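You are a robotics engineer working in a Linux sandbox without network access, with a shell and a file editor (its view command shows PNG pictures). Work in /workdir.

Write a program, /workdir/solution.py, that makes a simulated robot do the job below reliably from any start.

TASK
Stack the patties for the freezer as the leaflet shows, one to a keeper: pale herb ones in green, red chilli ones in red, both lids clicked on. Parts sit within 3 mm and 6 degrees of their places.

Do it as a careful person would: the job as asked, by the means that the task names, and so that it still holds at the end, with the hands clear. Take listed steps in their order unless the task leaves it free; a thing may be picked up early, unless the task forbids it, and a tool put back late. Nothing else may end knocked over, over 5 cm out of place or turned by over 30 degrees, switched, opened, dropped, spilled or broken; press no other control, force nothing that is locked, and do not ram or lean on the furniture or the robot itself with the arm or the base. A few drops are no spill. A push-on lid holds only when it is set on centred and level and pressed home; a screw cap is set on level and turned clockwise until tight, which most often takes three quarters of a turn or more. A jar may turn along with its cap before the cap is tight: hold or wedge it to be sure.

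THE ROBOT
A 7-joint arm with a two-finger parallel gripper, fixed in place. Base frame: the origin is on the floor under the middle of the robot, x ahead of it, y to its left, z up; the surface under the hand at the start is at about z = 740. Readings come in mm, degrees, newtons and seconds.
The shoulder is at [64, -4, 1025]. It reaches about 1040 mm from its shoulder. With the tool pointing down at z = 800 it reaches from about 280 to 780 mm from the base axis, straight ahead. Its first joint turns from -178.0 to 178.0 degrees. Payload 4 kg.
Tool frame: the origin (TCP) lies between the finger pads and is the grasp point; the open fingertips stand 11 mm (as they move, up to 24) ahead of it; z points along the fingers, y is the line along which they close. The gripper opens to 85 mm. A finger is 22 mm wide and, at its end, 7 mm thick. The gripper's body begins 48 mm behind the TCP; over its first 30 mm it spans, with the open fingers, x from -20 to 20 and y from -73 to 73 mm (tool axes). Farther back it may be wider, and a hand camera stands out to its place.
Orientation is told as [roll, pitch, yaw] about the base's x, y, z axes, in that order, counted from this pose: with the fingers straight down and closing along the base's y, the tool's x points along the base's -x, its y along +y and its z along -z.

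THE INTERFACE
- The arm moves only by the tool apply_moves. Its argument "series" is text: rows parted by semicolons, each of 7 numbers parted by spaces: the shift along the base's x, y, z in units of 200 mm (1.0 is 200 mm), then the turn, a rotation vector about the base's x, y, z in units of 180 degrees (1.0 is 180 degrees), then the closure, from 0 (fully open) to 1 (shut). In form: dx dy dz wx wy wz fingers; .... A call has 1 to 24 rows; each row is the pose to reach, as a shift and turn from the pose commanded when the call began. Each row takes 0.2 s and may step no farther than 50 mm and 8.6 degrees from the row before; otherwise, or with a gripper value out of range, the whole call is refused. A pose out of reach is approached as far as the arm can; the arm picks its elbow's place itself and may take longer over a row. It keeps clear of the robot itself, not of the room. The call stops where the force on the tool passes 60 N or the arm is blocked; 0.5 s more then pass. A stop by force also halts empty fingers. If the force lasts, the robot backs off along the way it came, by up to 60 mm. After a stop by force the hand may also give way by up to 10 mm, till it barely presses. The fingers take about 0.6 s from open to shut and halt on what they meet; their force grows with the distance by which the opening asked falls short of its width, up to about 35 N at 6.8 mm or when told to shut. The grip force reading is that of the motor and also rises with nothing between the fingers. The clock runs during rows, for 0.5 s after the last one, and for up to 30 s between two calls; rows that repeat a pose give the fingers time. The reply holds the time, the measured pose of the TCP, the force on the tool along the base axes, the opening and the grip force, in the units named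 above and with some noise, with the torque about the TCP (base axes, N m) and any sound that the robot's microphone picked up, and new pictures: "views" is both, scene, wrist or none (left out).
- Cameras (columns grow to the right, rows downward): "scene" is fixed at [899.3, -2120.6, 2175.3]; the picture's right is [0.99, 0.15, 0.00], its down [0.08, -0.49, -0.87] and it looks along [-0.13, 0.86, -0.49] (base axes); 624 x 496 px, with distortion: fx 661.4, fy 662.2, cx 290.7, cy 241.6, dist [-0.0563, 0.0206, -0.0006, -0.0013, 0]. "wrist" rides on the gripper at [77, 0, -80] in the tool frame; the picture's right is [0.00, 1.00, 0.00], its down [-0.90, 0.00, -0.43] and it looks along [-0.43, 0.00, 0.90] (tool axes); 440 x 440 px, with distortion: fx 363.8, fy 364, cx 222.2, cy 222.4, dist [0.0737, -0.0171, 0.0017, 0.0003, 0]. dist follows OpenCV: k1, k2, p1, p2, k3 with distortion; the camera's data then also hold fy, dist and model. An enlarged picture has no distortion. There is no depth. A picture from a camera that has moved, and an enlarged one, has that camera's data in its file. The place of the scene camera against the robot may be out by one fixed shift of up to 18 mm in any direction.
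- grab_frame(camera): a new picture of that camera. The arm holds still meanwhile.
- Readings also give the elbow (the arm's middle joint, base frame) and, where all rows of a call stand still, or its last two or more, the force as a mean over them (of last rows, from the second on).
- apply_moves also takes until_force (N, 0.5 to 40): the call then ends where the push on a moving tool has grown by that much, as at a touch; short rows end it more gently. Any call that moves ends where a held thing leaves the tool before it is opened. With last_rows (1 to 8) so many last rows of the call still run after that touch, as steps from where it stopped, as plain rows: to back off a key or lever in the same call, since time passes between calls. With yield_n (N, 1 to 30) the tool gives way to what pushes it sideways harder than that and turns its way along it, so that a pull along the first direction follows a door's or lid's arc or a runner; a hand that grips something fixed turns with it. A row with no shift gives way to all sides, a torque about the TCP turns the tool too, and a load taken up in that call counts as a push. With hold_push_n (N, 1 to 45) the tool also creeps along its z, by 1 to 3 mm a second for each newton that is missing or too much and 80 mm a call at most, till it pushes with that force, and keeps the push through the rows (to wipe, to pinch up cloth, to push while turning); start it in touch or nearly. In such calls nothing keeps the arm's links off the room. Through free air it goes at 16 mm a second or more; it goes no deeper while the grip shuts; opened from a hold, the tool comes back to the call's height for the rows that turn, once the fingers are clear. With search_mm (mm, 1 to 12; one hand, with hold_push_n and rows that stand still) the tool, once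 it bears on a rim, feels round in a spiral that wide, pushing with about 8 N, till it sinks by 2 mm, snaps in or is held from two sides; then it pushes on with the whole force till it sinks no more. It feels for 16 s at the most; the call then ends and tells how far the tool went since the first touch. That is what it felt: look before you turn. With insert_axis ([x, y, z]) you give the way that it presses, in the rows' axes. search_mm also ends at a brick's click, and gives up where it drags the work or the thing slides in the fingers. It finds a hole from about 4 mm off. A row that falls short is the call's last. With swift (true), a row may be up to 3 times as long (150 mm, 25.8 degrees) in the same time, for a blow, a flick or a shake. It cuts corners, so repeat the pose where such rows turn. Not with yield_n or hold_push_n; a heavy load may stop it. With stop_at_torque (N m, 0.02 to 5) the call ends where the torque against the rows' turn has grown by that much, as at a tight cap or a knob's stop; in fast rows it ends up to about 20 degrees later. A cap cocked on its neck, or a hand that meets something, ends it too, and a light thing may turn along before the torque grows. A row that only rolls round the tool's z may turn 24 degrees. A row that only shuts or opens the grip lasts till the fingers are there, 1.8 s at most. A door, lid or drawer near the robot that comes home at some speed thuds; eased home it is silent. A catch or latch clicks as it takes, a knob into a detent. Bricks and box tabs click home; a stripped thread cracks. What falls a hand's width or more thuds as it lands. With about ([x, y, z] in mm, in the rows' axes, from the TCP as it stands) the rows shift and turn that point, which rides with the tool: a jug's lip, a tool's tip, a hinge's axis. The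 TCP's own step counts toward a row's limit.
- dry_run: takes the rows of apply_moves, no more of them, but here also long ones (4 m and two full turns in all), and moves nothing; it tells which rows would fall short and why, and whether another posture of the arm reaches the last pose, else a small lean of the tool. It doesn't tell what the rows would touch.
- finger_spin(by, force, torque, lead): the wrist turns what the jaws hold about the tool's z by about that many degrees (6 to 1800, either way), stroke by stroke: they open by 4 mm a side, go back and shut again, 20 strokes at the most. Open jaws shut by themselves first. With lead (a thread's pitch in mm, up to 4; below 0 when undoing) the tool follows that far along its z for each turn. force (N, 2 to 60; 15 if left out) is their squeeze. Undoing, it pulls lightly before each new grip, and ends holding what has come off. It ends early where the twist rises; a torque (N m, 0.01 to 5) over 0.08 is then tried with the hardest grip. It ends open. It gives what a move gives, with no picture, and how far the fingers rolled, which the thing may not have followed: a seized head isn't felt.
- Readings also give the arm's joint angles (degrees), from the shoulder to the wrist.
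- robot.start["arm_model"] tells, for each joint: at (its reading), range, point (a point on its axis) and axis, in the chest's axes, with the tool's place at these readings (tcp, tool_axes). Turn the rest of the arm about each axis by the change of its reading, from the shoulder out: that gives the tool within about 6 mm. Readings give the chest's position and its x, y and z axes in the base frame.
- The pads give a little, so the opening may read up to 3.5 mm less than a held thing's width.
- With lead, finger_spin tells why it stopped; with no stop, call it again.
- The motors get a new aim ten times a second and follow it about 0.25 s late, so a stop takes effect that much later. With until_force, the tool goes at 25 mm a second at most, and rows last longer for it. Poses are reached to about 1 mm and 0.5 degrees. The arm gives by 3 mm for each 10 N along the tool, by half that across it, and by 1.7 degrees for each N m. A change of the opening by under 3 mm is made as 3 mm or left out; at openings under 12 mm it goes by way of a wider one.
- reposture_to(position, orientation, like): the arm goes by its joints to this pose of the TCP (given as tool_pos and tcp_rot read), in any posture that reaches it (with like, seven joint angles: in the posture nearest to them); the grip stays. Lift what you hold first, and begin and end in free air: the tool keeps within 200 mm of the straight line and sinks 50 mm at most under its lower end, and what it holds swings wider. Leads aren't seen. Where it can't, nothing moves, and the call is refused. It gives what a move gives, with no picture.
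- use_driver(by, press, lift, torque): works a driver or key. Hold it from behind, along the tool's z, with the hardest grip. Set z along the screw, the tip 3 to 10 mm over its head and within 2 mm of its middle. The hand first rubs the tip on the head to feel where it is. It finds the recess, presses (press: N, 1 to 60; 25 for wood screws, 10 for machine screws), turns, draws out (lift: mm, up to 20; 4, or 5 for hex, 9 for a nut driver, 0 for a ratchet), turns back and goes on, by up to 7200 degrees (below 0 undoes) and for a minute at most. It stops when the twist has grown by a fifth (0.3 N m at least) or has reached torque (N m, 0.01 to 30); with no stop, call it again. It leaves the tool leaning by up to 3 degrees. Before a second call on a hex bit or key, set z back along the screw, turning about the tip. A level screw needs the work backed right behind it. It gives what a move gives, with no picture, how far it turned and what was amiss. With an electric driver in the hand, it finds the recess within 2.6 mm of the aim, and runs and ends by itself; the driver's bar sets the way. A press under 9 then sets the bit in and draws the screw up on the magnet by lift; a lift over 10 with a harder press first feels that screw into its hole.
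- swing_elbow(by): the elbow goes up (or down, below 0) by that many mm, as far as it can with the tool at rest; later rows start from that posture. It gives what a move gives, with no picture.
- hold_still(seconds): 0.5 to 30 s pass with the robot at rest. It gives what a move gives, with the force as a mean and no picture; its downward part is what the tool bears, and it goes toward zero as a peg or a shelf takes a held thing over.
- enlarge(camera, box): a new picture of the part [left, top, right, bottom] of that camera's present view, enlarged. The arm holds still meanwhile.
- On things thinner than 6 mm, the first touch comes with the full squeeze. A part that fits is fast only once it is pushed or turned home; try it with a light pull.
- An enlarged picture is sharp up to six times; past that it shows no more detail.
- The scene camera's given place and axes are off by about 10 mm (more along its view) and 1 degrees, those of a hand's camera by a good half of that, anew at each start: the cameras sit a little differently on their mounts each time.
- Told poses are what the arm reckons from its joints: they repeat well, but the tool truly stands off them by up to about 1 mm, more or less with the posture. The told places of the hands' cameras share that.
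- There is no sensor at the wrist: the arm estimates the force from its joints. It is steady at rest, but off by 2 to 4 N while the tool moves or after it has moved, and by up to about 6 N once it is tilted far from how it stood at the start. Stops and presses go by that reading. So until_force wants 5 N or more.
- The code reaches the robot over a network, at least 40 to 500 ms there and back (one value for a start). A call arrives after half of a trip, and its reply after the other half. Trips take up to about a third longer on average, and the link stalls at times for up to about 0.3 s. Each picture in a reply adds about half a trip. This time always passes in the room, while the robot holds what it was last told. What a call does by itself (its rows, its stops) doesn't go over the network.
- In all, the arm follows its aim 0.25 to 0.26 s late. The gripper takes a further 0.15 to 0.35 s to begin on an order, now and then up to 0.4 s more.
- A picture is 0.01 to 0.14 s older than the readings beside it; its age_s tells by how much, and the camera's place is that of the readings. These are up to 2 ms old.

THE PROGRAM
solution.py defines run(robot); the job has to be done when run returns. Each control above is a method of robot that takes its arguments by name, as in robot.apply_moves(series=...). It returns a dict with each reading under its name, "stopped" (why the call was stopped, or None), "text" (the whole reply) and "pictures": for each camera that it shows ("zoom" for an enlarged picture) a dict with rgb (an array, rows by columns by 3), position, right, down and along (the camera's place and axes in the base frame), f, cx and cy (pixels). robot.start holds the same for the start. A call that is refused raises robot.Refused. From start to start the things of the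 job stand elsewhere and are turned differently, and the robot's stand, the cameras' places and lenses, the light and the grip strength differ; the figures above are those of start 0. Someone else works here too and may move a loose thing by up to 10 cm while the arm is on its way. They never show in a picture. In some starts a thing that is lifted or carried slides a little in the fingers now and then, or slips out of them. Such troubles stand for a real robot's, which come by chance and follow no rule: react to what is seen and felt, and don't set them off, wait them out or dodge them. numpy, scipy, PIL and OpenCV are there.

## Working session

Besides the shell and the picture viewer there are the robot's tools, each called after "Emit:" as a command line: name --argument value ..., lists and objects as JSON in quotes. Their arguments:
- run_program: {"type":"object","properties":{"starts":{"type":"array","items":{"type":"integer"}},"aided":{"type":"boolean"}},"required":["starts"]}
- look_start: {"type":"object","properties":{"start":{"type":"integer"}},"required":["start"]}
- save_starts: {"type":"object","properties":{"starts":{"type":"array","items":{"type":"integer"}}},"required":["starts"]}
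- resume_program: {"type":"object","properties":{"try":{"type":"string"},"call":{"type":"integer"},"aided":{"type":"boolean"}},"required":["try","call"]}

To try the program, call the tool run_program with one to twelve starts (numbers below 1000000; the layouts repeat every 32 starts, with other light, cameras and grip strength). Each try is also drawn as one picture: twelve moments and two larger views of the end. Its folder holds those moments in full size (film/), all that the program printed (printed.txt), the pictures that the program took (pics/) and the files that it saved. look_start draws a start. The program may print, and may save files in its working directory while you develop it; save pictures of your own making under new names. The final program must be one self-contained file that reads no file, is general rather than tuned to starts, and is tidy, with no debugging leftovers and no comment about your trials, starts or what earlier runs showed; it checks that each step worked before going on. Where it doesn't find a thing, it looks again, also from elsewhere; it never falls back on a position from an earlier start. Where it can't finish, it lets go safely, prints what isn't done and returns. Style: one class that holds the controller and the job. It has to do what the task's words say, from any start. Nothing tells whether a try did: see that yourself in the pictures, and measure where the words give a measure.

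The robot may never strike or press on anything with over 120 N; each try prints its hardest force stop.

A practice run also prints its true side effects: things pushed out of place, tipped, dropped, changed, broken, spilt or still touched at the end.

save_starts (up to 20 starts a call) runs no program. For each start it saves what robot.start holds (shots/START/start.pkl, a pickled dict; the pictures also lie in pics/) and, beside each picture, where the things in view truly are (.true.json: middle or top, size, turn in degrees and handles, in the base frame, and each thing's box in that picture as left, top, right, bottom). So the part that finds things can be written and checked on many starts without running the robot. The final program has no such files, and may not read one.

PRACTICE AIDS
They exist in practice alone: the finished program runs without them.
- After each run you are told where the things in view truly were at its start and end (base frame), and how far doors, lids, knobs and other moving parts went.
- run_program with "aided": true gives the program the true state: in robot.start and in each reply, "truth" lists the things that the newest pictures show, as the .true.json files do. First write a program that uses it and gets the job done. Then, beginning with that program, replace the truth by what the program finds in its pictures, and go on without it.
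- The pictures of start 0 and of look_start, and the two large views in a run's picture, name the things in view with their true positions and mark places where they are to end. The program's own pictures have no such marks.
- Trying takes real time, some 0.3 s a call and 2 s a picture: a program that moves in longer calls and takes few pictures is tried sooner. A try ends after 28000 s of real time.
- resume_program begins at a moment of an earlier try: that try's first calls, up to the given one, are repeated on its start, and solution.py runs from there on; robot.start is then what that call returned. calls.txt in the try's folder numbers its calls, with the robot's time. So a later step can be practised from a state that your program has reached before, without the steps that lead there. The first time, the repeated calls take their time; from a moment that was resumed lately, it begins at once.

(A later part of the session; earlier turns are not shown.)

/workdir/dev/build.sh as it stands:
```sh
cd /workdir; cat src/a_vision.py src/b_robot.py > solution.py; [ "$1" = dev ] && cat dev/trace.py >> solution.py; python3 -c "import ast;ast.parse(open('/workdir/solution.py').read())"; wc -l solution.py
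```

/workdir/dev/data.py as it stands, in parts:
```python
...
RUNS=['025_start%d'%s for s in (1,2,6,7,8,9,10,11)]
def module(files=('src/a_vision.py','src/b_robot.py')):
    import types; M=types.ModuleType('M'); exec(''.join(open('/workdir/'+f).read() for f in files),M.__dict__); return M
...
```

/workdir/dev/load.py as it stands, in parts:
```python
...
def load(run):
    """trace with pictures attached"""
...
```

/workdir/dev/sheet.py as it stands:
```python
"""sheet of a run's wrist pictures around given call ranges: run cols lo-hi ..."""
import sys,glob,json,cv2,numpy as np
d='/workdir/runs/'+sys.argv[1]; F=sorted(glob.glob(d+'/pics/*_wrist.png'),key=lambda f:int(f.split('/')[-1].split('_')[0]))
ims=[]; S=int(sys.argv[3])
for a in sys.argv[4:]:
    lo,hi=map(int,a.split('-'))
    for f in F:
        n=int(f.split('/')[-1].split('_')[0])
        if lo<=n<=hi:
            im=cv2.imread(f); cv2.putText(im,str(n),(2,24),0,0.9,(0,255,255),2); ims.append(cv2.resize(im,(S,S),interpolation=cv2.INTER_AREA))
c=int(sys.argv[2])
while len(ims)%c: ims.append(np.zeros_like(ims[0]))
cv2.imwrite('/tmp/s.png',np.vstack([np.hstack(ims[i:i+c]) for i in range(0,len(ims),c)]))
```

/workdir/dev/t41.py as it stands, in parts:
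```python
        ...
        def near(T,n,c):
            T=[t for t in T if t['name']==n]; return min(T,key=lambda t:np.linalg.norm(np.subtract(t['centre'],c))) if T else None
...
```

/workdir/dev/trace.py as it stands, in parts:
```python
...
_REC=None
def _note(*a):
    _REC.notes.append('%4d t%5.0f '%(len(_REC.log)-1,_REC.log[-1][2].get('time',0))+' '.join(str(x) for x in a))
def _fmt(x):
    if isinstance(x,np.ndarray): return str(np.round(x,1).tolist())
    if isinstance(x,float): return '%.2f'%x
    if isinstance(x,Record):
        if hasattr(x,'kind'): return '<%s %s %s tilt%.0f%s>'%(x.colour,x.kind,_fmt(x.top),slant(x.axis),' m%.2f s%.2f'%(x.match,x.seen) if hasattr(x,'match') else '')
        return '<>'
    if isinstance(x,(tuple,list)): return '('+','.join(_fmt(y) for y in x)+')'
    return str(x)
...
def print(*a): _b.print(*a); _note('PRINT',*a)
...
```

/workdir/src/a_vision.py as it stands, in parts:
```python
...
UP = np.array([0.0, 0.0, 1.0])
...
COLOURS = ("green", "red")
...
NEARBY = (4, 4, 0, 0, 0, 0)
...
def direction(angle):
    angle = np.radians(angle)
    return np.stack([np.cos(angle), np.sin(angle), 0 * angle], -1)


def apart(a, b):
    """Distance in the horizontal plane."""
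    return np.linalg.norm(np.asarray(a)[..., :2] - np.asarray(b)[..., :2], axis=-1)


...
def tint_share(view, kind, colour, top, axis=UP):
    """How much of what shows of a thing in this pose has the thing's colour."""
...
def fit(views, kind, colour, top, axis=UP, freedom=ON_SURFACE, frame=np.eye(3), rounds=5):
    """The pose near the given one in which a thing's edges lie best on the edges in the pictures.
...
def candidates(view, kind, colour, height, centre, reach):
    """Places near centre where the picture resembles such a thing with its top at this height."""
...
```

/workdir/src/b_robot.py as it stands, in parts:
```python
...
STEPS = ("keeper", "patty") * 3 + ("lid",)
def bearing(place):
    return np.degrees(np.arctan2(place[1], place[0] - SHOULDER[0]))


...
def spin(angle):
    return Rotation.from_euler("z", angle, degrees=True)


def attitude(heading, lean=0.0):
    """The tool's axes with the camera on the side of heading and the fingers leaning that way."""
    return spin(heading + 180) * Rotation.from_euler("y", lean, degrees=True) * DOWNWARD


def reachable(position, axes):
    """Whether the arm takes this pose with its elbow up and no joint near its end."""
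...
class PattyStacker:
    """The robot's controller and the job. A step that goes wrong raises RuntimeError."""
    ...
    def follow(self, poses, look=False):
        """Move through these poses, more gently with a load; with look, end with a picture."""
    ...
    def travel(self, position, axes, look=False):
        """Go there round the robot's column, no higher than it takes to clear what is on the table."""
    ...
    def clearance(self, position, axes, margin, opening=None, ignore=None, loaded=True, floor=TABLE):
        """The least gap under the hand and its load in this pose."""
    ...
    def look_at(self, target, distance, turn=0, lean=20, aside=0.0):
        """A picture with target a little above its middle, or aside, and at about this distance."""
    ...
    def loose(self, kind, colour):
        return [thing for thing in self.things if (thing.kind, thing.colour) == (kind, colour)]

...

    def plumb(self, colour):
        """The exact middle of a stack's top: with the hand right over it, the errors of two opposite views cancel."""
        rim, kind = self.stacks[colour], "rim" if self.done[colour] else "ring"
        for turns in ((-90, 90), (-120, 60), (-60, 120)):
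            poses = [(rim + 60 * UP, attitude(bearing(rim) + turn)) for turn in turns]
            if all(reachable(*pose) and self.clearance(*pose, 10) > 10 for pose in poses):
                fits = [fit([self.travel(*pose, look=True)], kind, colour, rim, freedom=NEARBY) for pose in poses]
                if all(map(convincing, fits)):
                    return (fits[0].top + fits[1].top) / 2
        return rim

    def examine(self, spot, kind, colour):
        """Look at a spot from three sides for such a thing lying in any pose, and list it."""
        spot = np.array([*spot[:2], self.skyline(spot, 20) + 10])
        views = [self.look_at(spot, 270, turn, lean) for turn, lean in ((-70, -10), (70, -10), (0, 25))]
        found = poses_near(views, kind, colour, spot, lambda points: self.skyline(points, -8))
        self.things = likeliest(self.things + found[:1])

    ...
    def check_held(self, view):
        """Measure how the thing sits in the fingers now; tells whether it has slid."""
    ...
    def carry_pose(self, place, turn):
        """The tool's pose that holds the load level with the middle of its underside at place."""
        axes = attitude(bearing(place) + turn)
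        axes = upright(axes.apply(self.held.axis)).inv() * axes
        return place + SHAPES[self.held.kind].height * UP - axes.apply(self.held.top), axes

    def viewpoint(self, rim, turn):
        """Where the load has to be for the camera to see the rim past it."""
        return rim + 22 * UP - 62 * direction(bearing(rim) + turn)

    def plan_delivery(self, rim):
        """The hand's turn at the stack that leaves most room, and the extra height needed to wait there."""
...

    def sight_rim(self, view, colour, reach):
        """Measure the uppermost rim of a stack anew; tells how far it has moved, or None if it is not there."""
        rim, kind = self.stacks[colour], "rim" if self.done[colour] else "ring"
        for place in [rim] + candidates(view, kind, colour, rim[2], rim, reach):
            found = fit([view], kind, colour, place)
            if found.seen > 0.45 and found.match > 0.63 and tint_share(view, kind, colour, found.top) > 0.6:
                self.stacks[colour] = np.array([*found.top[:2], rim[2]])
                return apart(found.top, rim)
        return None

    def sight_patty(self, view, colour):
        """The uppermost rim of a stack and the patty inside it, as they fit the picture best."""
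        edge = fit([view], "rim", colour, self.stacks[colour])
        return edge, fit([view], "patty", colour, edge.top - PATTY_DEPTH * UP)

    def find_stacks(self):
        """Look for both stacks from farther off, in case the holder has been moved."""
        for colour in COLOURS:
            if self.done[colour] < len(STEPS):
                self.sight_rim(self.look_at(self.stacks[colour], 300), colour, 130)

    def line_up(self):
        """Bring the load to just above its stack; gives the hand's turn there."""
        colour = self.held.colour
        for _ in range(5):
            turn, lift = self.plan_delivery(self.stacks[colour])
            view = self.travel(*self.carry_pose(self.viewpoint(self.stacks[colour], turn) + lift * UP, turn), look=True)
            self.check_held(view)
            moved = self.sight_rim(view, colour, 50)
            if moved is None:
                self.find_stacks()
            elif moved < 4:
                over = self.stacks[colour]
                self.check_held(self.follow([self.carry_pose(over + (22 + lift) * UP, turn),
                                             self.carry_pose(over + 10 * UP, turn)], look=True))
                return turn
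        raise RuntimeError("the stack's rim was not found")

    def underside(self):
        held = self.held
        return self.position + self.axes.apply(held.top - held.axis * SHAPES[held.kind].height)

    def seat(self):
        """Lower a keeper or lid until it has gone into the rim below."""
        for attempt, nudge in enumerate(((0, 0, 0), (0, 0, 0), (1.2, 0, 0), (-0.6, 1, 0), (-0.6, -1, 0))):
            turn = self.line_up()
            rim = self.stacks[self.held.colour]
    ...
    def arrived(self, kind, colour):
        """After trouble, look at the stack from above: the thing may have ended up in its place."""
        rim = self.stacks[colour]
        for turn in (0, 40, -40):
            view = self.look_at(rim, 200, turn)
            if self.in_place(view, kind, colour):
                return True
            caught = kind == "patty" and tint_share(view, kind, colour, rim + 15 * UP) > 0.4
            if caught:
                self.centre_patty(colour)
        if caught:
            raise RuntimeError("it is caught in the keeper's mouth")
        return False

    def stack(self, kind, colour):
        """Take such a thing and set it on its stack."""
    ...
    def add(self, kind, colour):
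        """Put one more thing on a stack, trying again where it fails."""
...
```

```bash
cd /workdir/runs/054_start11809 && sed -n 305,335p calls.txt; python3 - <<'E'
import json,glob,numpy as np
F=sorted(glob.glob('pics/*_wrist.json'),key=lambda f:int(f.split('/')[-1].split('_')[0]))
for f in F[85:120]:
    j=json.load(open(f)); 
    R=np.array([j['right'],j['down'],j['along']]).T
    z=R@np.array([0,-0.43,0.9]); x=R@np.array([0,-0.9,-0.43])
    tcp=np.array(j['position'])-77*x+80*z
    print(f[5:9],np.round(tcp),np.round(z,2),np.round(x,2))
E
cat /workdir/dev/trace.py; cat /workdir/dev/short.py
```

```text
305 569.0 s apply_moves
306 570.1 s apply_moves
307 571.5 s apply_moves
308 575.2 s apply_moves
309 577.6 s apply_moves
310 578.6 s apply_moves
311 579.7 s apply_moves
312 580.9 s apply_moves
313 581.9 s apply_moves
314 585.5 s apply_moves
315 587.9 s apply_moves
316 588.8 s apply_moves
317 590.2 s apply_moves
318 591.8 s apply_moves
319 592.7 s apply_moves
320 596.6 s apply_moves
321 600.5 s apply_moves
322 602.5 s apply_moves
323 604.3 s apply_moves
324 608.5 s reposture_to
325 611.9 s apply_moves
326 615.0 s apply_moves
327 619.0 s apply_moves
328 623.1 s apply_moves
329 625.9 s apply_moves
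330 627.1 s apply_moves
331 628.2 s apply_moves
332 629.8 s apply_moves
333 631.0 s apply_moves
334 632.0 s hold_still
335 633.2 s apply_moves
261_ [575. 268. 856.] [ 0.09  0.05 -0.99] [0.88 0.45 0.1 ]
264_ [574. 267. 842.] [ 0.09  0.04 -0.99] [0.88 0.46 0.1 ]
266_ [574. 267. 907.] [ 0.1   0.05 -0.99] [0.88 0.46 0.11]
287_ [146. 498. 914.] [ 0.06  0.34 -0.93] [0.16 0.92 0.35]
288_ [154. 545. 825.] [-0.  0. -1.] [0.17 0.98 0.  ]
289_ [152. 545. 802.] [-0.  0. -1.] [0.17 0.98 0.  ]
293_ [153. 546. 775.] [ 0.01 -0.   -1.  ] [ 0.17  0.98 -0.  ]
294_ [153. 546. 800.] [ 0.01 -0.   -1.  ] [ 0.17  0.98 -0.  ]
296_ [441. 297. 875.] [ 0. -0. -1.] [ 0.79  0.61 -0.  ]
297_ [489. 334. 863.] [ 0. -0. -1.] [ 0.79  0.61 -0.  ]
306_ [489. 334. 847.] [ 0.  0. -1.] [0.79 0.61 0.01]
308_ [489. 334. 912.] [ 0.01  0.   -1.  ] [0.79 0.61 0.01]
310_ [701. -82. 915.] [ 0.34 -0.04 -0.94] [ 0.93 -0.12  0.34]
311_ [748. -88. 825.] [-0. -0. -1.] [ 0.99 -0.13 -0.  ]
312_ [748. -88. 802.] [ 0. -0. -1.] [ 0.99 -0.13  0.01]
317_ [749. -89. 775.] [-0.  0. -1.] [ 0.99 -0.13 -0.  ]
318_ [749. -89. 800.] [-0.  0. -1.] [ 0.99 -0.13 -0.  ]
320_ [522. 240. 874.] [-0. -0. -1.] [ 0.89  0.46 -0.  ]
321_ [578. 268. 862.] [-0. -0. -1.] [ 0.88  0.46 -0.  ]
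329_ [578. 268. 846.] [ 0. -0. -1.] [ 0.89  0.46 -0.  ]
331_ [578. 268. 911.] [ 0. -0. -1.] [0.89 0.46 0.  ]
332_ [258. 375. 897.] [ 0.15  0.3  -0.94] [0.43 0.83 0.34]
334_ [280. 417. 819.] [ 0. -0. -1.] [0.47 0.88 0.  ]
335_ [281. 418. 788.] [ 0. -0. -1.] [0.47 0.88 0.  ]
340_ [281. 418. 769.] [ 0. -0. -1.] [0.46 0.88 0.  ]
341_ [281. 418. 794.] [ 0. -0. -1.] [0.46 0.88 0.  ]
342_ [439. 296. 899.] [ 0. -0. -1.] [ 0.79  0.61 -0.  ]
343_ [488. 333. 888.] [ 0.  0. -1.] [0.78 0.62 0.  ]
346_ [488. 333. 870.] [ 0.  0. -1.] [0.78 0.62 0.  ]
348_ [489. 333. 935.] [ 0.  0. -1.] [0.78 0.62 0.  ]
362_ [864. 218. 890.] [ 0.45  0.12 -0.88] [0.85 0.24 0.46]
363_ [917. 233. 813.] [ 0.57  0.16 -0.8 ] [0.78 0.21 0.59]
368_ [534. 247. 946.] [ 0.3   0.16 -0.94] [0.83 0.43 0.34]
369_ [559. 224. 947.] [ 0.13  0.31 -0.94] [0.37 0.86 0.34]
370_ [531. 278. 946.] [ 0.33 -0.07 -0.94] [ 0.92 -0.2   0.34]


# ---- development recorder
import pickle, time as _time
_real_run = run
def _slim(r):
    r=dict(r)
    if r.get('pictures'): r['pictures']={c:{k:v for k,v in p.items() if k!='rgb'} for c,p in r['pictures'].items()}
    return r
class _Rec:
    def __init__(s, robot):
        s.r=robot; s.start=robot.start; s.Refused=robot.Refused; s.log=[('start',{},_slim(robot.start))]; s.notes=[]
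    def __getattr__(s, k):
        def f(**kw):
            r=getattr(s.r,k)(**kw); s.log.append((k,kw,_slim(r)))
            if k=='reposture_to': _note('UNWIND',s.log[-2][2]['tool_pos'],[round(j) for j in s.log[-2][2]['joint angles']],[round(j) for j in r['joint angles']],r['elbow'])
            if r.get('stopped') and 'until_force' not in kw or 'heard' in r.get('text',''): _note('EVENT',r.get('stopped'),[l for l in r['text'].split('\n') if 'heard' in l],r['tool_pos'],r['contact_force'])
            return r
        return f
_REC=None
def _note(*a):
    _REC.notes.append('%4d t%5.0f '%(len(_REC.log)-1,_REC.log[-1][2].get('time',0))+' '.join(str(x) for x in a))
def _fmt(x):
    if isinstance(x,np.ndarray): return str(np.round(x,1).tolist())
    if isinstance(x,float): return '%.2f'%x
    if isinstance(x,Record):
        if hasattr(x,'kind'): return '<%s %s %s tilt%.0f%s>'%(x.colour,x.kind,_fmt(x.top),slant(x.axis),' m%.2f s%.2f'%(x.match,x.seen) if hasattr(x,'match') else '')
        return '<>'
    if isinstance(x,(tuple,list)): return '('+','.join(_fmt(y) for y in x)+')'
    return str(x)
def _wrap(n,extra=None):
    g=getattr(PattyStacker,n,None)
    if g is None: return
    def f(self,*a,**k):
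        try: r=g(self,*a,**k)
        except Exception as e: _note(n,'RAISED',repr(e)[:150]); raise
        _note(n,_fmt(a),'->',_fmt(r),extra(self) if extra else ''); return r
    setattr(PattyStacker,n,f)
def _truth(self):
    h=self.held; t=[t for t in self.reply.get('truth') or [] if t['name']==name(h.kind,h.colour)]
    if not t: return ''
    c=self.position+self.axes.apply(h.top-h.axis*SHAPES[h.kind].height/2); t=min(t,key=lambda t:np.linalg.norm(c-t['centre']))
    return 'err '+_fmt(c-t['centre'])+' tilt %.0f/%d'%(slant(self.axes.apply(h.axis)),t['tilt'])
for _n in ('plan_grasp','plan_delivery','sight_rim','in_place','click','find_stacks','stand_on_table','clear_hand','centre_patty','arrived','pick'): _wrap(_n)
def _near(self,t):
    T=[x for x in self.reply.get('truth') or [] if x['name']==name(t.kind,t.colour)]
    if not T: return ''
    x=min(T,key=lambda x:np.linalg.norm(middle(t)-x['centre'])); return 'err %s tilt %.0f/%s'%(_fmt(middle(t)-x['centre']),slant(t.axis),x.get('tilt'))
_ap=PattyStacker.approach
def _ap2(self,*a):
    t=_ap(self,*a); _note('approach',_fmt(t),_near(self,t)); return t
PattyStacker.approach=_ap2
_st=PattyStacker.still_there
def _st2(self,v,t):
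    r=_st(self,v,t)
    if not r: _note('not there',_fmt(t))
    return r
PattyStacker.still_there=_st2
_se=PattyStacker.search
def _se2(self,*a):
    n=len(_REC.log); _se(self,*a)
    if len(_REC.log)>n: _note('search',a,'calls',len(_REC.log)-n,' '.join(_fmt(t) for t in self.loose(*a)))
PattyStacker.search=_se2
_ex=PattyStacker.examine
def _ex2(self,*a):
    o=list(self.things); _ex(self,*a); _note('examine',_fmt(a),' '.join(_fmt(t)+_near(self,t) for t in self.things if not any(t is x for x in o)))
PattyStacker.examine=_ex2
import builtins as _b
def print(*a): _b.print(*a); _note('PRINT',*a)
_wrap('check_held',lambda s:'w%.1f f%.1f '%(s.reply['grip_width'],s.reply['finger_force'])+_truth(s))
_wrap('seat',lambda s:'depth %.1f'%(s.underside()[2]-s.stacks[s.held.colour][2]))
_wrap('grip_softly',lambda s:'asked %.2f f%.1f'%(s.opening,s.reply['finger_force']))
_wrap('calibrate',lambda s:_fmt(s.mount)+_fmt(list(s.stacks.values())))
_wrap('survey',lambda s:' '.join(_fmt(t) for t in s.plates+s.things)+' leaflet %s %.0f'%(_fmt(s.leaflet.foot),s.leaflet.facing)+_fmt(s.gains))
_wrap('add',lambda s:'elbow %s joints %s'%(s.reply['elbow'],[round(j) for j in s.reply['joint angles']]))
_wrap('plumb')
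_sf=PattyStacker.set_fingers
_pi=PattyStacker.pinch
def _pi2(self,place,width,turn,force):
    n=len(_REC.log); _pi(self,place,width,turn,force)
    L=[r for _,_,r in _REC.log[n:]]; v=self.look()
    T=[t['centre'] for t in self.reply.get('truth') or [] if 'holder' not in t['name'] and apart(t['centre'],place)<8]
    _note('pinch',_fmt(place),turn,[(_fmt((np.array(r['tool_pos'])-place)[:2]),r['grip_width']) for r in L[-7:-1]],L[-3]['contact_force'] if len(L)>3 else None,sorted(T,key=lambda c:c[2]))
if hasattr(PattyStacker,'pinch'): PattyStacker.pinch=_pi2
_ch=PattyStacker.check_held
def _ch2(self,*a,**k):
    h=self.held; _REC.log[-1][2]['held']=dict(kind=h.kind,colour=h.colour,top=h.top.copy(),axis=h.axis.copy(),mount=self.mount,gains=self.gains,stacks=dict(self.stacks))
    return _ch(self,*a,**k)
PattyStacker.check_held=_ch2
def run(robot):
    global _REC
    _REC=_Rec(robot)
    try: _real_run(_REC)
    finally:
        open('notes.txt','w').write('\n'.join(_REC.notes)+'\n')
        pickle.dump(_REC.log,open('trace.pkl','wb'))
import pickle,sys
for run in sys.argv[1:]:
    L=pickle.load(open('/workdir/runs/%s/trace.pkl'%run,'rb')); n=0
    for i,(k,kw,r) in enumerate(L):
        m=[l[:170] for l in r.get('text','').split('\n') if 'out of reach' in l] if i else []
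        if m and n<4:
            n+=1
            p=L[i-1][2]; print(run,i,'from',p['tool_pos'],p['tcp_rot'],[round(j) for j in p['joint angles']]); print('   to',r['tool_pos'],r['tcp_rot'],[round(j) for j in r['joint angles']],r['elbow'],m)
```

```bash
cd /workdir/dev && python3 sheet.py 054_start11809 6 260 362-400; cd ../runs/054_start11809; python3 - <<'E'
import json,glob,numpy as np
F=sorted(glob.glob('pics/*_wrist.json'),key=lambda f:int(f.split('/')[-1].split('_')[0]))
for f in F[115:133]:
    j=json.load(open(f)); 
    R=np.array([j['right'],j['down'],j['along']]).T
    z=R@np.array([0,-0.43,0.9]); x=R@np.array([0,-0.9,-0.43])
    tcp=np.array(j['position'])-77*x+80*z
    print(f[5:9],np.round(tcp),np.round(z,2),np.round(x,2))
E
sed -n 412,430p calls.txt
```

```text
362_ [864. 218. 890.] [ 0.45  0.12 -0.88] [0.85 0.24 0.46]
363_ [917. 233. 813.] [ 0.57  0.16 -0.8 ] [0.78 0.21 0.59]
368_ [534. 247. 946.] [ 0.3   0.16 -0.94] [0.83 0.43 0.34]
369_ [559. 224. 947.] [ 0.13  0.31 -0.94] [0.37 0.86 0.34]
370_ [531. 278. 946.] [ 0.33 -0.07 -0.94] [ 0.92 -0.2   0.34]
371_ [863. 218. 889.] [ 0.46  0.12 -0.88] [0.85 0.23 0.47]
372_ [919. 233. 817.] [ 0.57  0.15 -0.81] [0.78 0.2  0.59]
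373_ [919. 232. 787.] [ 0.57  0.15 -0.81] [0.78 0.22 0.59]
394_ [918. 234. 767.] [ 0.57  0.16 -0.81] [0.78 0.21 0.59]
395_ [918. 233. 793.] [ 0.57  0.16 -0.81] [0.78 0.21 0.59]
397_ [514. 236. 897.] [ 0.52  0.27 -0.81] [0.72 0.37 0.59]
398_ [568. 264. 885.] [ 0.52  0.27 -0.81] [0.72 0.37 0.59]
406_ [568. 264. 873.] [ 0.52  0.27 -0.81] [0.71 0.38 0.59]
408_ [568. 264. 938.] [ 0.52  0.27 -0.81] [0.72 0.38 0.59]
424_ [345. 187. 902.] [ 0.29  0.19 -0.94] [0.79 0.51 0.34]
425_ [385. 213. 825.] [ 0. -0. -1.] [0.83 0.55 0.  ]
426_ [385. 214. 796.] [-0.  0. -1.] [ 0.84  0.54 -0.  ]
430_ [385. 214. 774.] [ 0. -0. -1.] [0.84 0.54 0.  ]
412 753.7 s apply_moves
413 756.9 s apply_moves
414 758.1 s apply_moves
415 759.2 s apply_moves
416 760.1 s apply_moves
417 761.1 s apply_moves
418 762.1 s apply_moves
419 762.8 s apply_moves
420 764.0 s apply_moves
421 765.4 s apply_moves
422 766.4 s apply_moves
423 768.0 s apply_moves
424 770.8 s reposture_to
```

View /tmp/s.png

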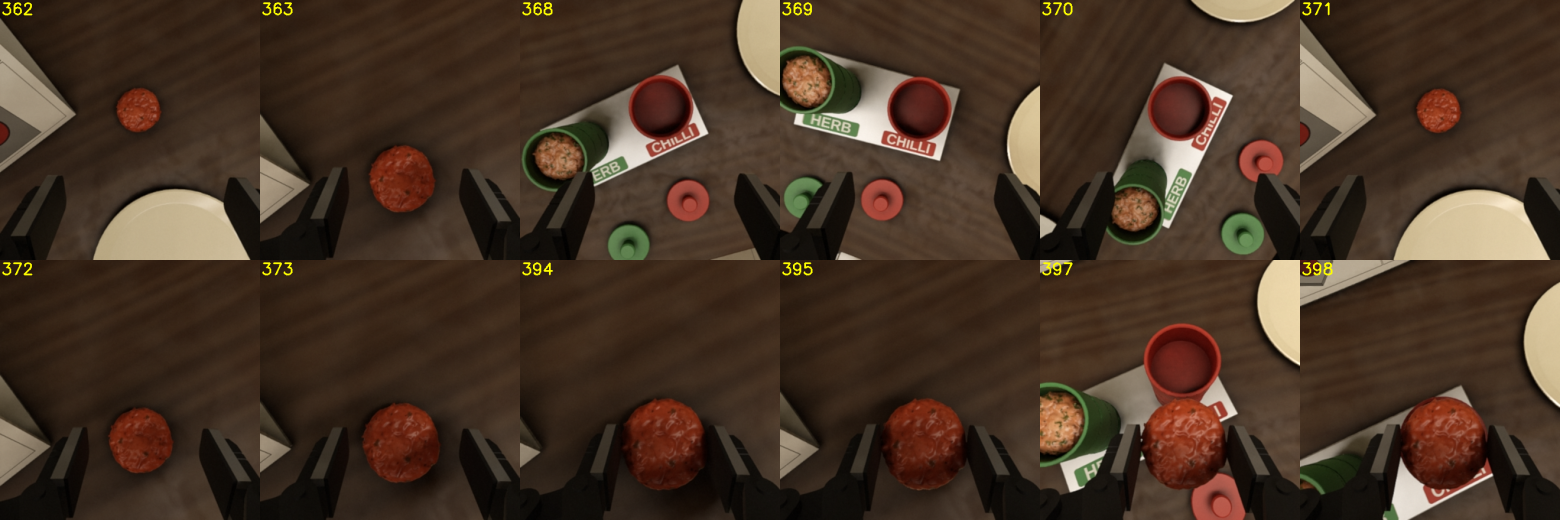

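```bash
cd /workdir && python3 - <<'E'
p='src/b_robot.py'; s=open(p).read()

old=s[s.index('    def plumb(self, colour):'):s.index('    def examine(self')]
new='''    def plumb(self, colour):
        """The exact middle of a stack's top: with the hand right over it, the errors of two opposite views cancel."""
        for turns in ((-90, 90), (-120, 60), (-60, 120)) * 2:
            rim, kind = self.stacks[colour], "rim" if self.done[colour] else "ring"
            poses = [(rim + 60 * UP, attitude(bearing(rim) + turn)) for turn in turns]
            if all(reachable(*pose) and self.clearance(*pose, 10) > 10 for pose in poses):
                fits = [fit([self.travel(*pose, look=True)], kind, colour, rim, freedom=NEARBY) for pose in poses]
                if all(map(convincing, fits)):
                    return (fits[0].top + fits[1].top) / 2
                self.find_stacks()
        return self.stacks[colour]

'''
s=s.replace(old,new)

old=s[s.index('    def sight_rim(self'):s.index('    def sight_patty(self')]
new='''    def sight_rim(self, view, colour, reach):
        """Measure the uppermost rim of a stack anew; tells how far it has moved, or None if it is not there."""
        rim, kind = self.stacks[colour], "rim" if self.done[colour] else "ring"
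        for place in [rim] + candidates(view, kind, colour, rim[2], rim, reach):
            found = fit([view], kind, colour, place)
            if (found.seen > 0.45 and found.match > 0.63 and tint_share(view, kind, colour, found.top) > 0.6
                    and all(apart(found.top, keeper.top) > 25 for keeper in self.loose("keeper", colour))):
                self.stacks[colour] = np.array([*found.top[:2], rim[2]])
                return apart(found.top, rim)
        return None

'''
s=s.replace(old,new)

old=s[s.index('    def find_stacks(self'):s.index('    def underside(self')]
new='''    def find_stacks(self):
        """Look for the stacks from farther off, in case the holder has been moved; a load hides what is near."""
        before, found = dict(self.stacks), []
        wanted = [colour for colour in COLOURS if self.done[colour] < len(STEPS)]
        holder = np.mean(list(before.values()), 0)
        for turn, short in ((0, 60), (0, 150), (0, -30), (60, 60), (-60, 60)):
            view = self.look_at(holder - short * direction(bearing(holder) + turn), 340, turn)
            found += [colour for colour in wanted if colour not in found and self.sight_rim(view, colour, 130) is not None]
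            if len(found) == len(wanted):
                break
        if len(found) == 1:  # the other stack has moved along
            self.stacks = {colour: rim + self.stacks[found[0]] - before[found[0]] for colour, rim in before.items()}

    def line_up(self):
        """Bring the load to just above its stack; gives the hand's turn there."""
        colour = self.held.colour
        for _ in range(5):
            turn, lift = self.plan_delivery(self.stacks[colour])
            view = self.travel(*self.carry_pose(self.viewpoint(self.stacks[colour], turn) + lift * UP, turn), look=True)
            self.check_held(view)
            moved = self.sight_rim(view, colour, 50)
            if moved is None or moved > 15:
                self.find_stacks()
            elif moved < 4:
                over = self.stacks[colour]
                self.check_held(self.follow([self.carry_pose(over + (22 + lift) * UP, turn),
                                             self.carry_pose(over + 10 * UP, turn)], look=True))
                return turn
        raise RuntimeError("the stack's rim was not found")

'''
s=s.replace(old,new)
open(p,'w').write(s)
E
grep -n "def add" -A18 src/b_robot.py
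```

```text
800:    def add(self, kind, colour):
801-        """Put one more thing on a stack, trying again where it fails."""
802-        for attempt in range(10):
803-            try:
804-                if attempt:
805-                    self.clear_hand()
806-                if not (attempt and self.arrived(kind, colour)):
807-                    self.stack(kind, colour)
808-                if kind == "patty":
809-                    self.centre_keeper(colour)
810-                return
811-            except (RuntimeError, self.robot.Refused) as trouble:
812-                print(f"{name(kind, colour)}: {trouble}")
813-        raise RuntimeError(f"gave up on the {name(kind, colour)}")
814-
815-    def work(self):
816-        try:
817-            self.survey()
818-            for kind in STEPS:
```

```bash
cd /workdir && python3 - <<'E'
p='src/b_robot.py'; s=open(p).read()
old=s[s.index('    def find_stacks(self'):s.index('    def line_up(self')]
new='''    def find_stacks(self):
        """Look for the stacks from farther off, in case the holder has been moved; a load hides what is near."""
        before, holder = dict(self.stacks), np.mean(list(self.stacks.values()), 0)
        wanted = lost = [colour for colour in COLOURS if self.done[colour] < len(STEPS)]
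        for turn, short in ((0, 60), (0, 150), (0, -30), (60, 60), (-60, 60)):
            view = self.look_at(holder - short * direction(bearing(holder) + turn), 340, turn)
            lost = [colour for colour in lost if self.sight_rim(view, colour, 130) is None]
            if not lost:
                break
        found = [colour for colour in wanted if colour not in lost]
        if len(found) == 1:  # the other stack has moved along
            self.stacks = {colour: rim + self.stacks[found[0]] - before[found[0]] for colour, rim in before.items()}

'''
s=s.replace(old,new)
s=s.replace('''        """After trouble, look at the stack from above: the thing may have ended up in its place."""''',
 '''        """After trouble, look at the stack from above: the thing may be in its place, or the holder elsewhere."""''')
s=s.replace('''            raise RuntimeError("it is caught in the keeper's mouth")
        return False
''','''            raise RuntimeError("it is caught in the keeper's mouth")
        self.find_stacks()
        return False
''')
open(p,'w').write(s)
E
sh dev/build.sh dev
cat >> solution.py <<'E'

# experiment: the belief about the holder is put out of date at several levels while a load is held
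_lu=PattyStacker.line_up
_rng=np.random.default_rng(int(_time.time()) % 100000)
_seen=set()
def _lu2(self):
    key=(self.held.colour,self.done[self.held.colour])
    if key not in _seen and key in (('green',0),('red',0),('green',1),('red',1),('green',2),('red',3),('green',5),('red',6)):
        _seen.add(key)
        true=dict(self.stacks)
        ang=_rng.uniform(0,360); d=_rng.uniform(60,100); c=np.mean(list(true.values()),0)*[1,1,0]; tw=_rng.uniform(-10,10)
        self.stacks={k:c+spin(tw).apply(v-c)+d*direction(ang) for k,v in true.items()}
        n=len(_REC.log); self.find_stacks()
        _note('TEST',key,'shift %.0f at %.0f'%(d,(ang-bearing(c))%360),'calls',len(_REC.log)-n,'err',[_fmt(self.stacks[k]-true[k]) for k in COLOURS])
        if max(apart(self.stacks[k],true[k]) for k in COLOURS)>10: self.stacks=true
    return _lu(self)
PattyStacker.line_up=_lu2
E
awk 'length>120' src/*.py
```

```text
1388 solution.py
```

Emit:
run_program --starts '[6304,1044,1049,5203]' --aided true

```text
start 6304: the program ran to its end; ended at 879 s after 451 calls; force stops 0; side effects: none; picture: runs/055_start6304/film.png
truly, at the start (base frame, mm): keeper holder middle [601.0, 324.0, 749.0], turned -133.0 degrees; green keeper middle [338.0, 328.0, 758.0], turned 135.0 degrees; herb patty middle [473.0, 662.0, 749.0], turned 123.0 degrees; green keeper middle [348.0, 218.0, 758.0], turned 43.0 degrees; herb patty middle [264.0, 604.0, 749.0], turned -171.0 degrees; green keeper middle [197.0, 451.0, 758.0], turned -16.0 degrees; herb patty middle [428.0, 351.0, 749.0], turned 115.0 degrees; red keeper middle [553.0, 59.0, 758.0], turned 141.0 degrees; chilli patty middle [902.0, 182.0, 749.0], turned 114.0 degrees; red keeper middle [621.0, -38.0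, 758.0], turned 14.0 degrees; chilli patty middle [814.0, -72.0, 749.0], turned -174.0 degrees; red keeper middle [708.0, -108.0, 758.0], turned -156.0 degrees; chilli patty middle [618.0, 180.0, 749.0], turned 158.0 degrees; green lid middle [518.0, 160.0, 752.0], turned 45.0 degrees; red lid middle [448.0, 118.0, 752.0], turned 139.0 degrees
truly, at the end (base frame, mm): keeper holder middle [563.0, 365.0, 749.0], turned -133.0 degrees; green keeper middle [606.0, 400.0, 770.0], turned 87.0 degrees; green keeper middle [606.0, 400.0, 800.0], turned 7.0 degrees; green keeper middle [606.0, 399.0, 830.0], turned -87.0 degrees; red keeper middle [531.0, 320.0, 770.0], turned 169.0 degrees; red keeper middle [531.0, 320.0, 800.0], turned 51.0 degrees; red keeper middle [532.0, 320.0, 830.0], turned -113.0 degrees; green lid middle [606.0, 399.0, 854.0], turned 28.0 degrees; red lid middle [532.0, 320.0, 854.0], turned 156.0 degrees
Both stacks are filled and closed.

start 1044: the program ran to its end; ended at 888 s after 480 calls; force stops 0; side effects: none; picture: runs/055_start1044/film.png
truly, at the start (base frame, mm): keeper holder middle [481.0, 344.0, 749.0], turned -39.0 degrees; green keeper middle [265.0, 339.0, 758.0], turned -49.0 degrees; herb patty middle [447.0, 692.0, 749.0], turned 47.0 degrees; green keeper middle [336.0, 274.0, 758.0], turned -68.0 degrees; herb patty middle [491.0, 503.0, 749.0], turned -8.0 degrees; green keeper middle [188.0, 664.0, 758.0], turned 147.0 degrees; herb patty middle [212.0, 426.0, 749.0], turned 124.0 degrees; red keeper middle [487.0, 176.0, 758.0], turned 41.0 degrees; chilli patty middle [392.0, 197.0, 749.0], turned -21.0 degrees; red keeper middle [824.0, 45.0, 758.0], turned -120.0 degrees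; red keeper middle [673.0, -46.0, 758.0], turned 168.0 degrees; chilli patty middle [652.0, 175.0, 754.0], turned -16.0 degrees; green lid middle [612.0, 427.0, 752.0], turned -25.0 degrees; red lid middle [604.0, 53.0, 752.0], turned -142.0 degrees; patty plate middle [332.0, 559.0, 747.0], turned 135.0 degrees
truly, at the end (base frame, mm): keeper holder middle [481.0, 344.0, 749.0], turned -39.0 degrees; green keeper middle [444.0, 385.0, 800.0], turned -61.0 degrees; green keeper middle [444.0, 384.0, 770.0], turned -64.0 degrees; green keeper middle [444.0, 384.0, 830.0], turned 114.0 degrees; red keeper middle [529.0, 316.0, 770.0], turned 52.0 degrees; red keeper middle [530.0, 316.0, 830.0], turned -91.0 degrees; red keeper middle [530.0, 316.0, 800.0], turned -155.0 degrees; green lid middle [444.0, 384.0, 854.0], turned -18.0 degrees; red lid middle [530.0, 316.0, 854.0], turned -113.0 degrees
Both stacks are filled and closed.

start 1049: the program ran to its end; ended at 958 s after 467 calls; force stops 0; side effects: none; picture: runs/055_start1049/film.png
truly, at the start (base frame, mm): keeper holder middle [498.0, -71.0, 749.0], turned -84.0 degrees; green keeper middle [336.0, 135.0, 758.0], turned 100.0 degrees; herb patty middle [382.0, 7.0, 749.0], turned 13.0 degrees; green keeper middle [366.0, 380.0, 758.0], turned 151.0 degrees; herb patty middle [641.0, 158.0, 749.0], turned 92.0 degrees; green keeper middle [381.0, 252.0, 758.0], turned 86.0 degrees; herb patty middle [650.0, 303.0, 749.0], turned -13.0 degrees; red keeper middle [318.0, -166.0, 758.0], turned -81.0 degrees; chilli patty middle [446.0, -447.0, 749.0], turned 64.0 degrees; red keeper middle [320.0, -285.0, 758.0], turned -42.0 degrees; red keeper middle [354.0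, -424.0, 758.0], turned -84.0 degrees; chilli patty middle [614.0, -456.0, 749.0], turned 4.0 degrees; green lid middle [314.0, -75.0, 752.0], turned 104.0 degrees; red lid middle [618.0, 58.0, 752.0], turned 106.0 degrees; patty plate middle [530.0, 210.0, 747.0], turned 90.0 degrees
truly, at the end (base frame, mm): keeper holder middle [498.0, -71.0, 749.0], turned -85.0 degrees; green keeper middle [500.0, -15.0, 770.0], turned 84.0 degrees; green keeper middle [500.0, -15.0, 830.0], turned 98.0 degrees; green keeper middle [500.0, -16.0, 800.0], turned 46.0 degrees; red keeper middle [510.0, -125.0, 770.0], turned -62.0 degrees; red keeper middle [510.0, -126.0, 800.0], turned -9.0 degrees; red keeper middle [509.0, -126.0, 830.0], turned -46.0 degrees; green lid middle [500.0, -15.0, 854.0], turned 118.0 degrees; red lid middle [509.0, -126.0, 854.0], turned 85.0 degrees; patty plate middle [530.0, -310.0, 747.0], turned 90.0 degrees
green keeper: it slipped out of the fingers
Both stacks are filled and closed.

start 5203: the program ran to its end; ended at 871 s after 488 calls; force stops 0; side effects: none; picture: runs/055_start5203/film.png
truly, at the start (base frame, mm): keeper holder middle [518.0, 423.0, 749.0], turned -44.0 degrees; green keeper middle [292.0, 390.0, 758.0], turned -5.0 degrees; herb patty middle [420.0, 603.0, 755.0], turned 138.0 degrees; green keeper middle [227.0, 466.0, 758.0], turned -61.0 degrees; herb patty middle [618.0, 521.0, 749.0], turned -155.0 degrees; green keeper middle [150.0, 637.0, 758.0], turned 110.0 degrees; herb patty middle [404.0, 729.0, 749.0], turned 113.0 degrees; red keeper middle [529.0, 111.0, 758.0], turned -56.0 degrees; red keeper middle [761.0, 23.0, 758.0], turned 108.0 degrees; chilli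 patty middle [747.0, 408.0, 749.0], turned -71.0 degrees; red keeper middle [589.0, 173.0, 758.0], turned -141.0 degrees; chilli patty middle [666.0, 64.0, 749.0], turned -20.0 degrees; green lid middle [386.0, 335.0, 752.0], turned -92.0 degrees; red lid middle [491.0, 289.0, 752.0], turned -34.0 degrees; patty plate middle [363.0, 615.0, 747.0], turned 129.0 degrees
truly, at the end (base frame, mm): keeper holder middle [518.0, 423.0, 749.0], turned -44.0 degrees; green keeper middle [483.0, 467.0, 770.0], turned -17.0 degrees; green keeper middle [483.0, 467.0, 800.0], turned -77.0 degrees; green keeper middle [483.0, 467.0, 830.0], turned 76.0 degrees; red keeper middle [562.0, 391.0, 800.0], turned -31.0 degrees; red keeper middle [562.0, 391.0, 830.0], turned 143.0 degrees; red keeper middle [563.0, 391.0, 770.0], turned -121.0 degrees; green lid middle [483.0, 467.0, 854.0], turned -90.0 degrees; red lid middle [562.0, 391.0, 854.0], turned -12.0 degrees
Both stacks are filled and closed.
```

```bash
cd /workdir/runs; for d in 055_start*; do echo == $d; grep -h "TEST\|plumb\|PRINT\|RAISED" $d/notes.txt | cut -c1-190; done; grep -n "" 055_start6304/notes.txt | head -14 | cut -c1-200
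```

```text
== 055_start1044
  18 t   84 plumb (green) -> [443.0, 384.2, 758.0] 
  22 t   98 plumb (red) -> [528.9, 315.5, 758.0] 
  34 t  129 TEST ('green', 0) shift 61 at 136 calls 1 err ['[-0.1, 0.5, 0.0]', '[-0.1, 0.4, 0.0]']
  55 t  169 TEST ('red', 0) shift 65 at 275 calls 1 err ['[-0.5, 0.3, 0.0]', '[-0.3, -0.4, 0.0]']
  90 t  224 TEST ('green', 1) shift 62 at 160 calls 2 err ['[0.1, 0.2, 0.0]', '[0.1, 0.7, 0.0]']
 144 t  309 TEST ('red', 1) shift 69 at 161 calls 1 err ['[-0.7, 0.3, 0.0]', '[0.0, -0.1, 0.0]']
 177 t  370 TEST ('green', 2) shift 92 at 5 calls 1 err ['[0.4, -0.5, 0.0]', '[0.8, -0.6, 0.0]']
 270 t  528 TEST ('red', 3) shift 66 at 40 calls 2 err ['[-0.5, -1.6, 0.0]', '[0.3, -0.5, 0.0]']
 358 t  685 TEST ('green', 5) shift 96 at 279 calls 2 err ['[-0.9, -0.0, 0.0]', '[-0.3, 0.2, 0.0]']
 459 t  857 TEST ('red', 6) shift 72 at 100 calls 2 err ['[-7.3, -12.1, -0.0]', '[1.6, 0.6, -0.0]']
 477 t  882 PRINT Both stacks are filled and closed.
== 055_start1049
  18 t   88 plumb (green) -> [499.1, -15.2, 758.0] 
  23 t  108 plumb (red) -> [509.7, -124.6, 758.0] 
  32 t  127 find_stacks RAISED RuntimeError('it slipped out of the fingers')
  32 t  127 seat RAISED RuntimeError('it slipped out of the fingers')
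  32 t  127 PRINT green keeper: it slipped out of the fingers
  74 t  229 TEST ('red', 0) shift 65 at 323 calls 1 err ['[-0.2, 0.1, 0.0]', '[0.1, -0.3, 0.0]']
 104 t  282 TEST ('green', 1) shift 62 at 208 calls 1 err ['[-0.0, -0.2, 0.0]', '[-0.2, -0.2, 0.0]']
 141 t  354 TEST ('red', 1) shift 69 at 209 calls 2 err ['[-1.0, 0.5, 0.0]', '[-0.0, 0.5, 0.0]']
 175 t  422 TEST ('green', 2) shift 92 at 53 calls 2 err ['[-0.2, -0.5, 0.0]', '[-1.7, 0.8, 0.0]']
 252 t  572 TEST ('red', 3) shift 66 at 88 calls 2 err ['[-0.7, 0.1, 0.0]', '[0.0, -0.1, 0.0]']
 340 t  740 TEST ('green', 5) shift 96 at 327 calls 2 err ['[-0.5, 0.9, 0.0]', '[-0.6, 0.4, 0.0]']
 449 t  930 TEST ('red', 6) shift 72 at 148 calls 2 err ['[-16.4, -3.7, -0.0]', '[-1.3, -1.2, -0.0]']
 464 t  953 PRINT Both stacks are filled and closed.
== 055_start5203
  18 t   82 plumb (green) -> [482.3, 466.4, 758.0] 
  22 t   96 plumb (red) -> [562.0, 390.5, 758.0] 
  31 t  116 TEST ('green', 0) shift 61 at 133 calls 1 err ['[-0.1, 0.4, 0.0]', '[0.0, 0.4, 0.0]']
  52 t  156 TEST ('red', 0) shift 65 at 271 calls 1 err ['[-0.2, 0.0, 0.0]', '[-0.2, -0.5, 0.0]']
  75 t  194 TEST ('green', 1) shift 62 at 157 calls 2 err ['[0.1, 0.2, 0.0]', '[-0.2, 0.3, 0.0]']
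 131 t  279 TEST ('red', 1) shift 69 at 157 calls 2 err ['[-0.9, 0.2, 0.0]', '[0.0, 0.2, 0.0]']
 166 t  348 TEST ('green', 2) shift 92 at 1 calls 2 err ['[0.6, -0.5, 0.0]', '[0.3, 0.9, 0.0]']
 265 t  507 TEST ('red', 3) shift 66 at 36 calls 2 err ['[-1.4, -1.8, 0.0]', '[0.2, 0.1, 0.0]']
 353 t  662 TEST ('green', 5) shift 96 at 275 calls 2 err ['[-0.5, 0.1, 0.0]', '[-0.2, 0.1, 0.0]']
 469 t  843 TEST ('red', 6) shift 72 at 96 calls 2 err ['[-9.0, -13.4, -0.0]', '[0.7, -1.5, -0.0]']
 485 t  865 PRINT Both stacks are filled and closed.
== 055_start6304
  23 t  104 plumb (green) -> [605.6, 399.6, 758.0] 
  27 t  118 plumb (red) -> [530.2, 319.4, 758.0] 
  36 t  138 TEST ('green', 0) shift 61 at 141 calls 1 err ['[0.7, -0.1, 0.0]', '[-0.2, 0.5, 0.0]']
  52 t  174 TEST ('red', 0) shift 65 at 279 calls 1 err ['[-0.1, -0.3, 0.0]', '[0.3, -0.5, 0.0]']
  73 t  221 TEST ('green', 1) shift 62 at 164 calls 4 err ['[0.2, 0.0, 0.0]', '[-0.1, 0.1, 0.0]']
 115 t  295 TEST ('red', 1) shift 69 at 165 calls 4 err ['[-0.9, -0.4, 0.0]', '[0.1, -0.1, 0.0]']
 150 t  360 TEST ('green', 2) shift 92 at 9 calls 3 err ['[0.0, 0.5, 0.0]', '[-1.0, -0.5, 0.0]']
 243 t  517 TEST ('red', 3) shift 66 at 44 calls 2 err ['[0.0, 0.1, 0.0]', '[0.5, -0.1, 0.0]']
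 322 t  666 TEST ('green', 5) shift 96 at 283 calls 2 err ['[-0.1, -0.1, 0.0]', '[-0.0, -0.2, 0.0]']
 432 t  851 TEST ('red', 6) shift 72 at 104 calls 2 err ['[-10.6, 8.7, -0.0]', '[1.3, -1.0, -0.0]']
 448 t  874 PRINT Both stacks are filled and closed.
1:   2 t   10 UNWIND [522.1, -150.5, 1120.2] [5, 27, 42, 63, -18, 96, -148] [1, 12, 2, 79, 0, 89, 1] [147.1, -4.1, 1436.9]
2:  14 t   53 calibrate ([613.4, 312.0, 758.0],((<>,<green ring [651.2, 352.2, 744.8] tilt0 m0.89 s1.00>),(<>,<red ring [574.6, 272.2, 750.9] tilt0 m0.97 s1.00>),(<>,<green ring [647.9, 354.0, 759.7] 
3:  19 t   89 sight_rim (<>,green,130) -> 56.00 
4:  19 t   89 sight_rim (<>,red,130) -> 56.06 
5:  19 t   89 find_stacks () -> None 
6:  23 t  104 plumb (green) -> [605.6, 399.6, 758.0] 
7:  27 t  118 plumb (red) -> [530.2, 319.4, 758.0] 
8:  27 t  118 survey () -> None <None plate [411.7, 470.8, 753.0] tilt0 m1.00 s1.00> <None plate [769.7, 119.3, 753.0] tilt0 m1.00 s0.99> <green keeper [337.1, 327.9, 776.0] tilt0 m1.00 s1.00> <red ke
9:  28 t  122 plan_grasp (<green keeper [336.6, 328.0, 776.0] tilt0 m1.00 s1.00>) -> (0,0) 
10:  32 t  131 approach <green keeper [336.6, 327.7, 776.0] tilt0 m1.00 s1.00> err [-1.4, -0.3, -0.0] tilt 0/0
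11:  35 t  135 check_held (<>) -> False w59.7 f18.5 err [-1.2, -0.5, 0.2] tilt 0/0
12:  35 t  135 pick (keeper,green) -> True 
13:  36 t  138 sight_rim (<>,green,130) -> 64.17 
14:  36 t  138 sight_rim (<>,red,130) -> 58.90 
```

```bash
cd /workdir/dev && OMP_NUM_THREADS=1 python3 t40.py 055 2>&1 | tail -12 | cut -c1-220; cd /workdir && sh dev/build.sh && awk 'length>120' solution.py; grep -n "truth\|pickle\|open(" solution.py; cp solution.py dev/solution_v9_final.py; cp src/b_robot.py dev/b_robot_v9.py
```

```text
8
keeper-ring mean [[-0.27, 0.23], [-0.14, 0.08], [-0.32, -0.09]] sd [[0.51, 0.56], [0.72, 0.71], [0.9, 0.8]] 
    dist 50/90/100 [[0.8, 1.1, 1.1], [1.1, 1.3, 1.5], [1.3, 1.3, 2.0]] share>3 [0. 0. 0.]
keeper step mean [[0.13, -0.15], [-0.18, -0.17]] sd [[0.47, 0.61], [0.52, 0.54]] 
    dist 50/90/100 [[1.0, 1.0], [1.0, 1.0], [1.0, 1.0]] share>3 [0. 0.]
patty-ring mean [[-0.55, 0.06], [-0.22, 0.22], [-0.7, 0.19]] sd [[0.87, 0.72], [0.97, 0.52], [1.03, 1.01]] 
    dist 50/90/100 [[0.9, 0.7, 1.3], [1.9, 1.7, 2.3], [2.2, 2.2, 2.6]] share>3 [0. 0. 0.]
patty-keeper mean [[-0.28, -0.16], [-0.08, 0.14], [-0.38, 0.28]] sd [[0.68, 0.65], [0.6, 0.61], [0.39, 0.62]] 
    dist 50/90/100 [[1.0, 1.0, 1.0], [1.4, 1.1, 1.1], [1.4, 1.4, 1.4]] share>3 [0. 0. 0.]
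patty tilt max [0 0 0] z [770. 800. 830.] [770. 800. 831.] holder moved [38. 41.  1.]
1292 solution.py
```

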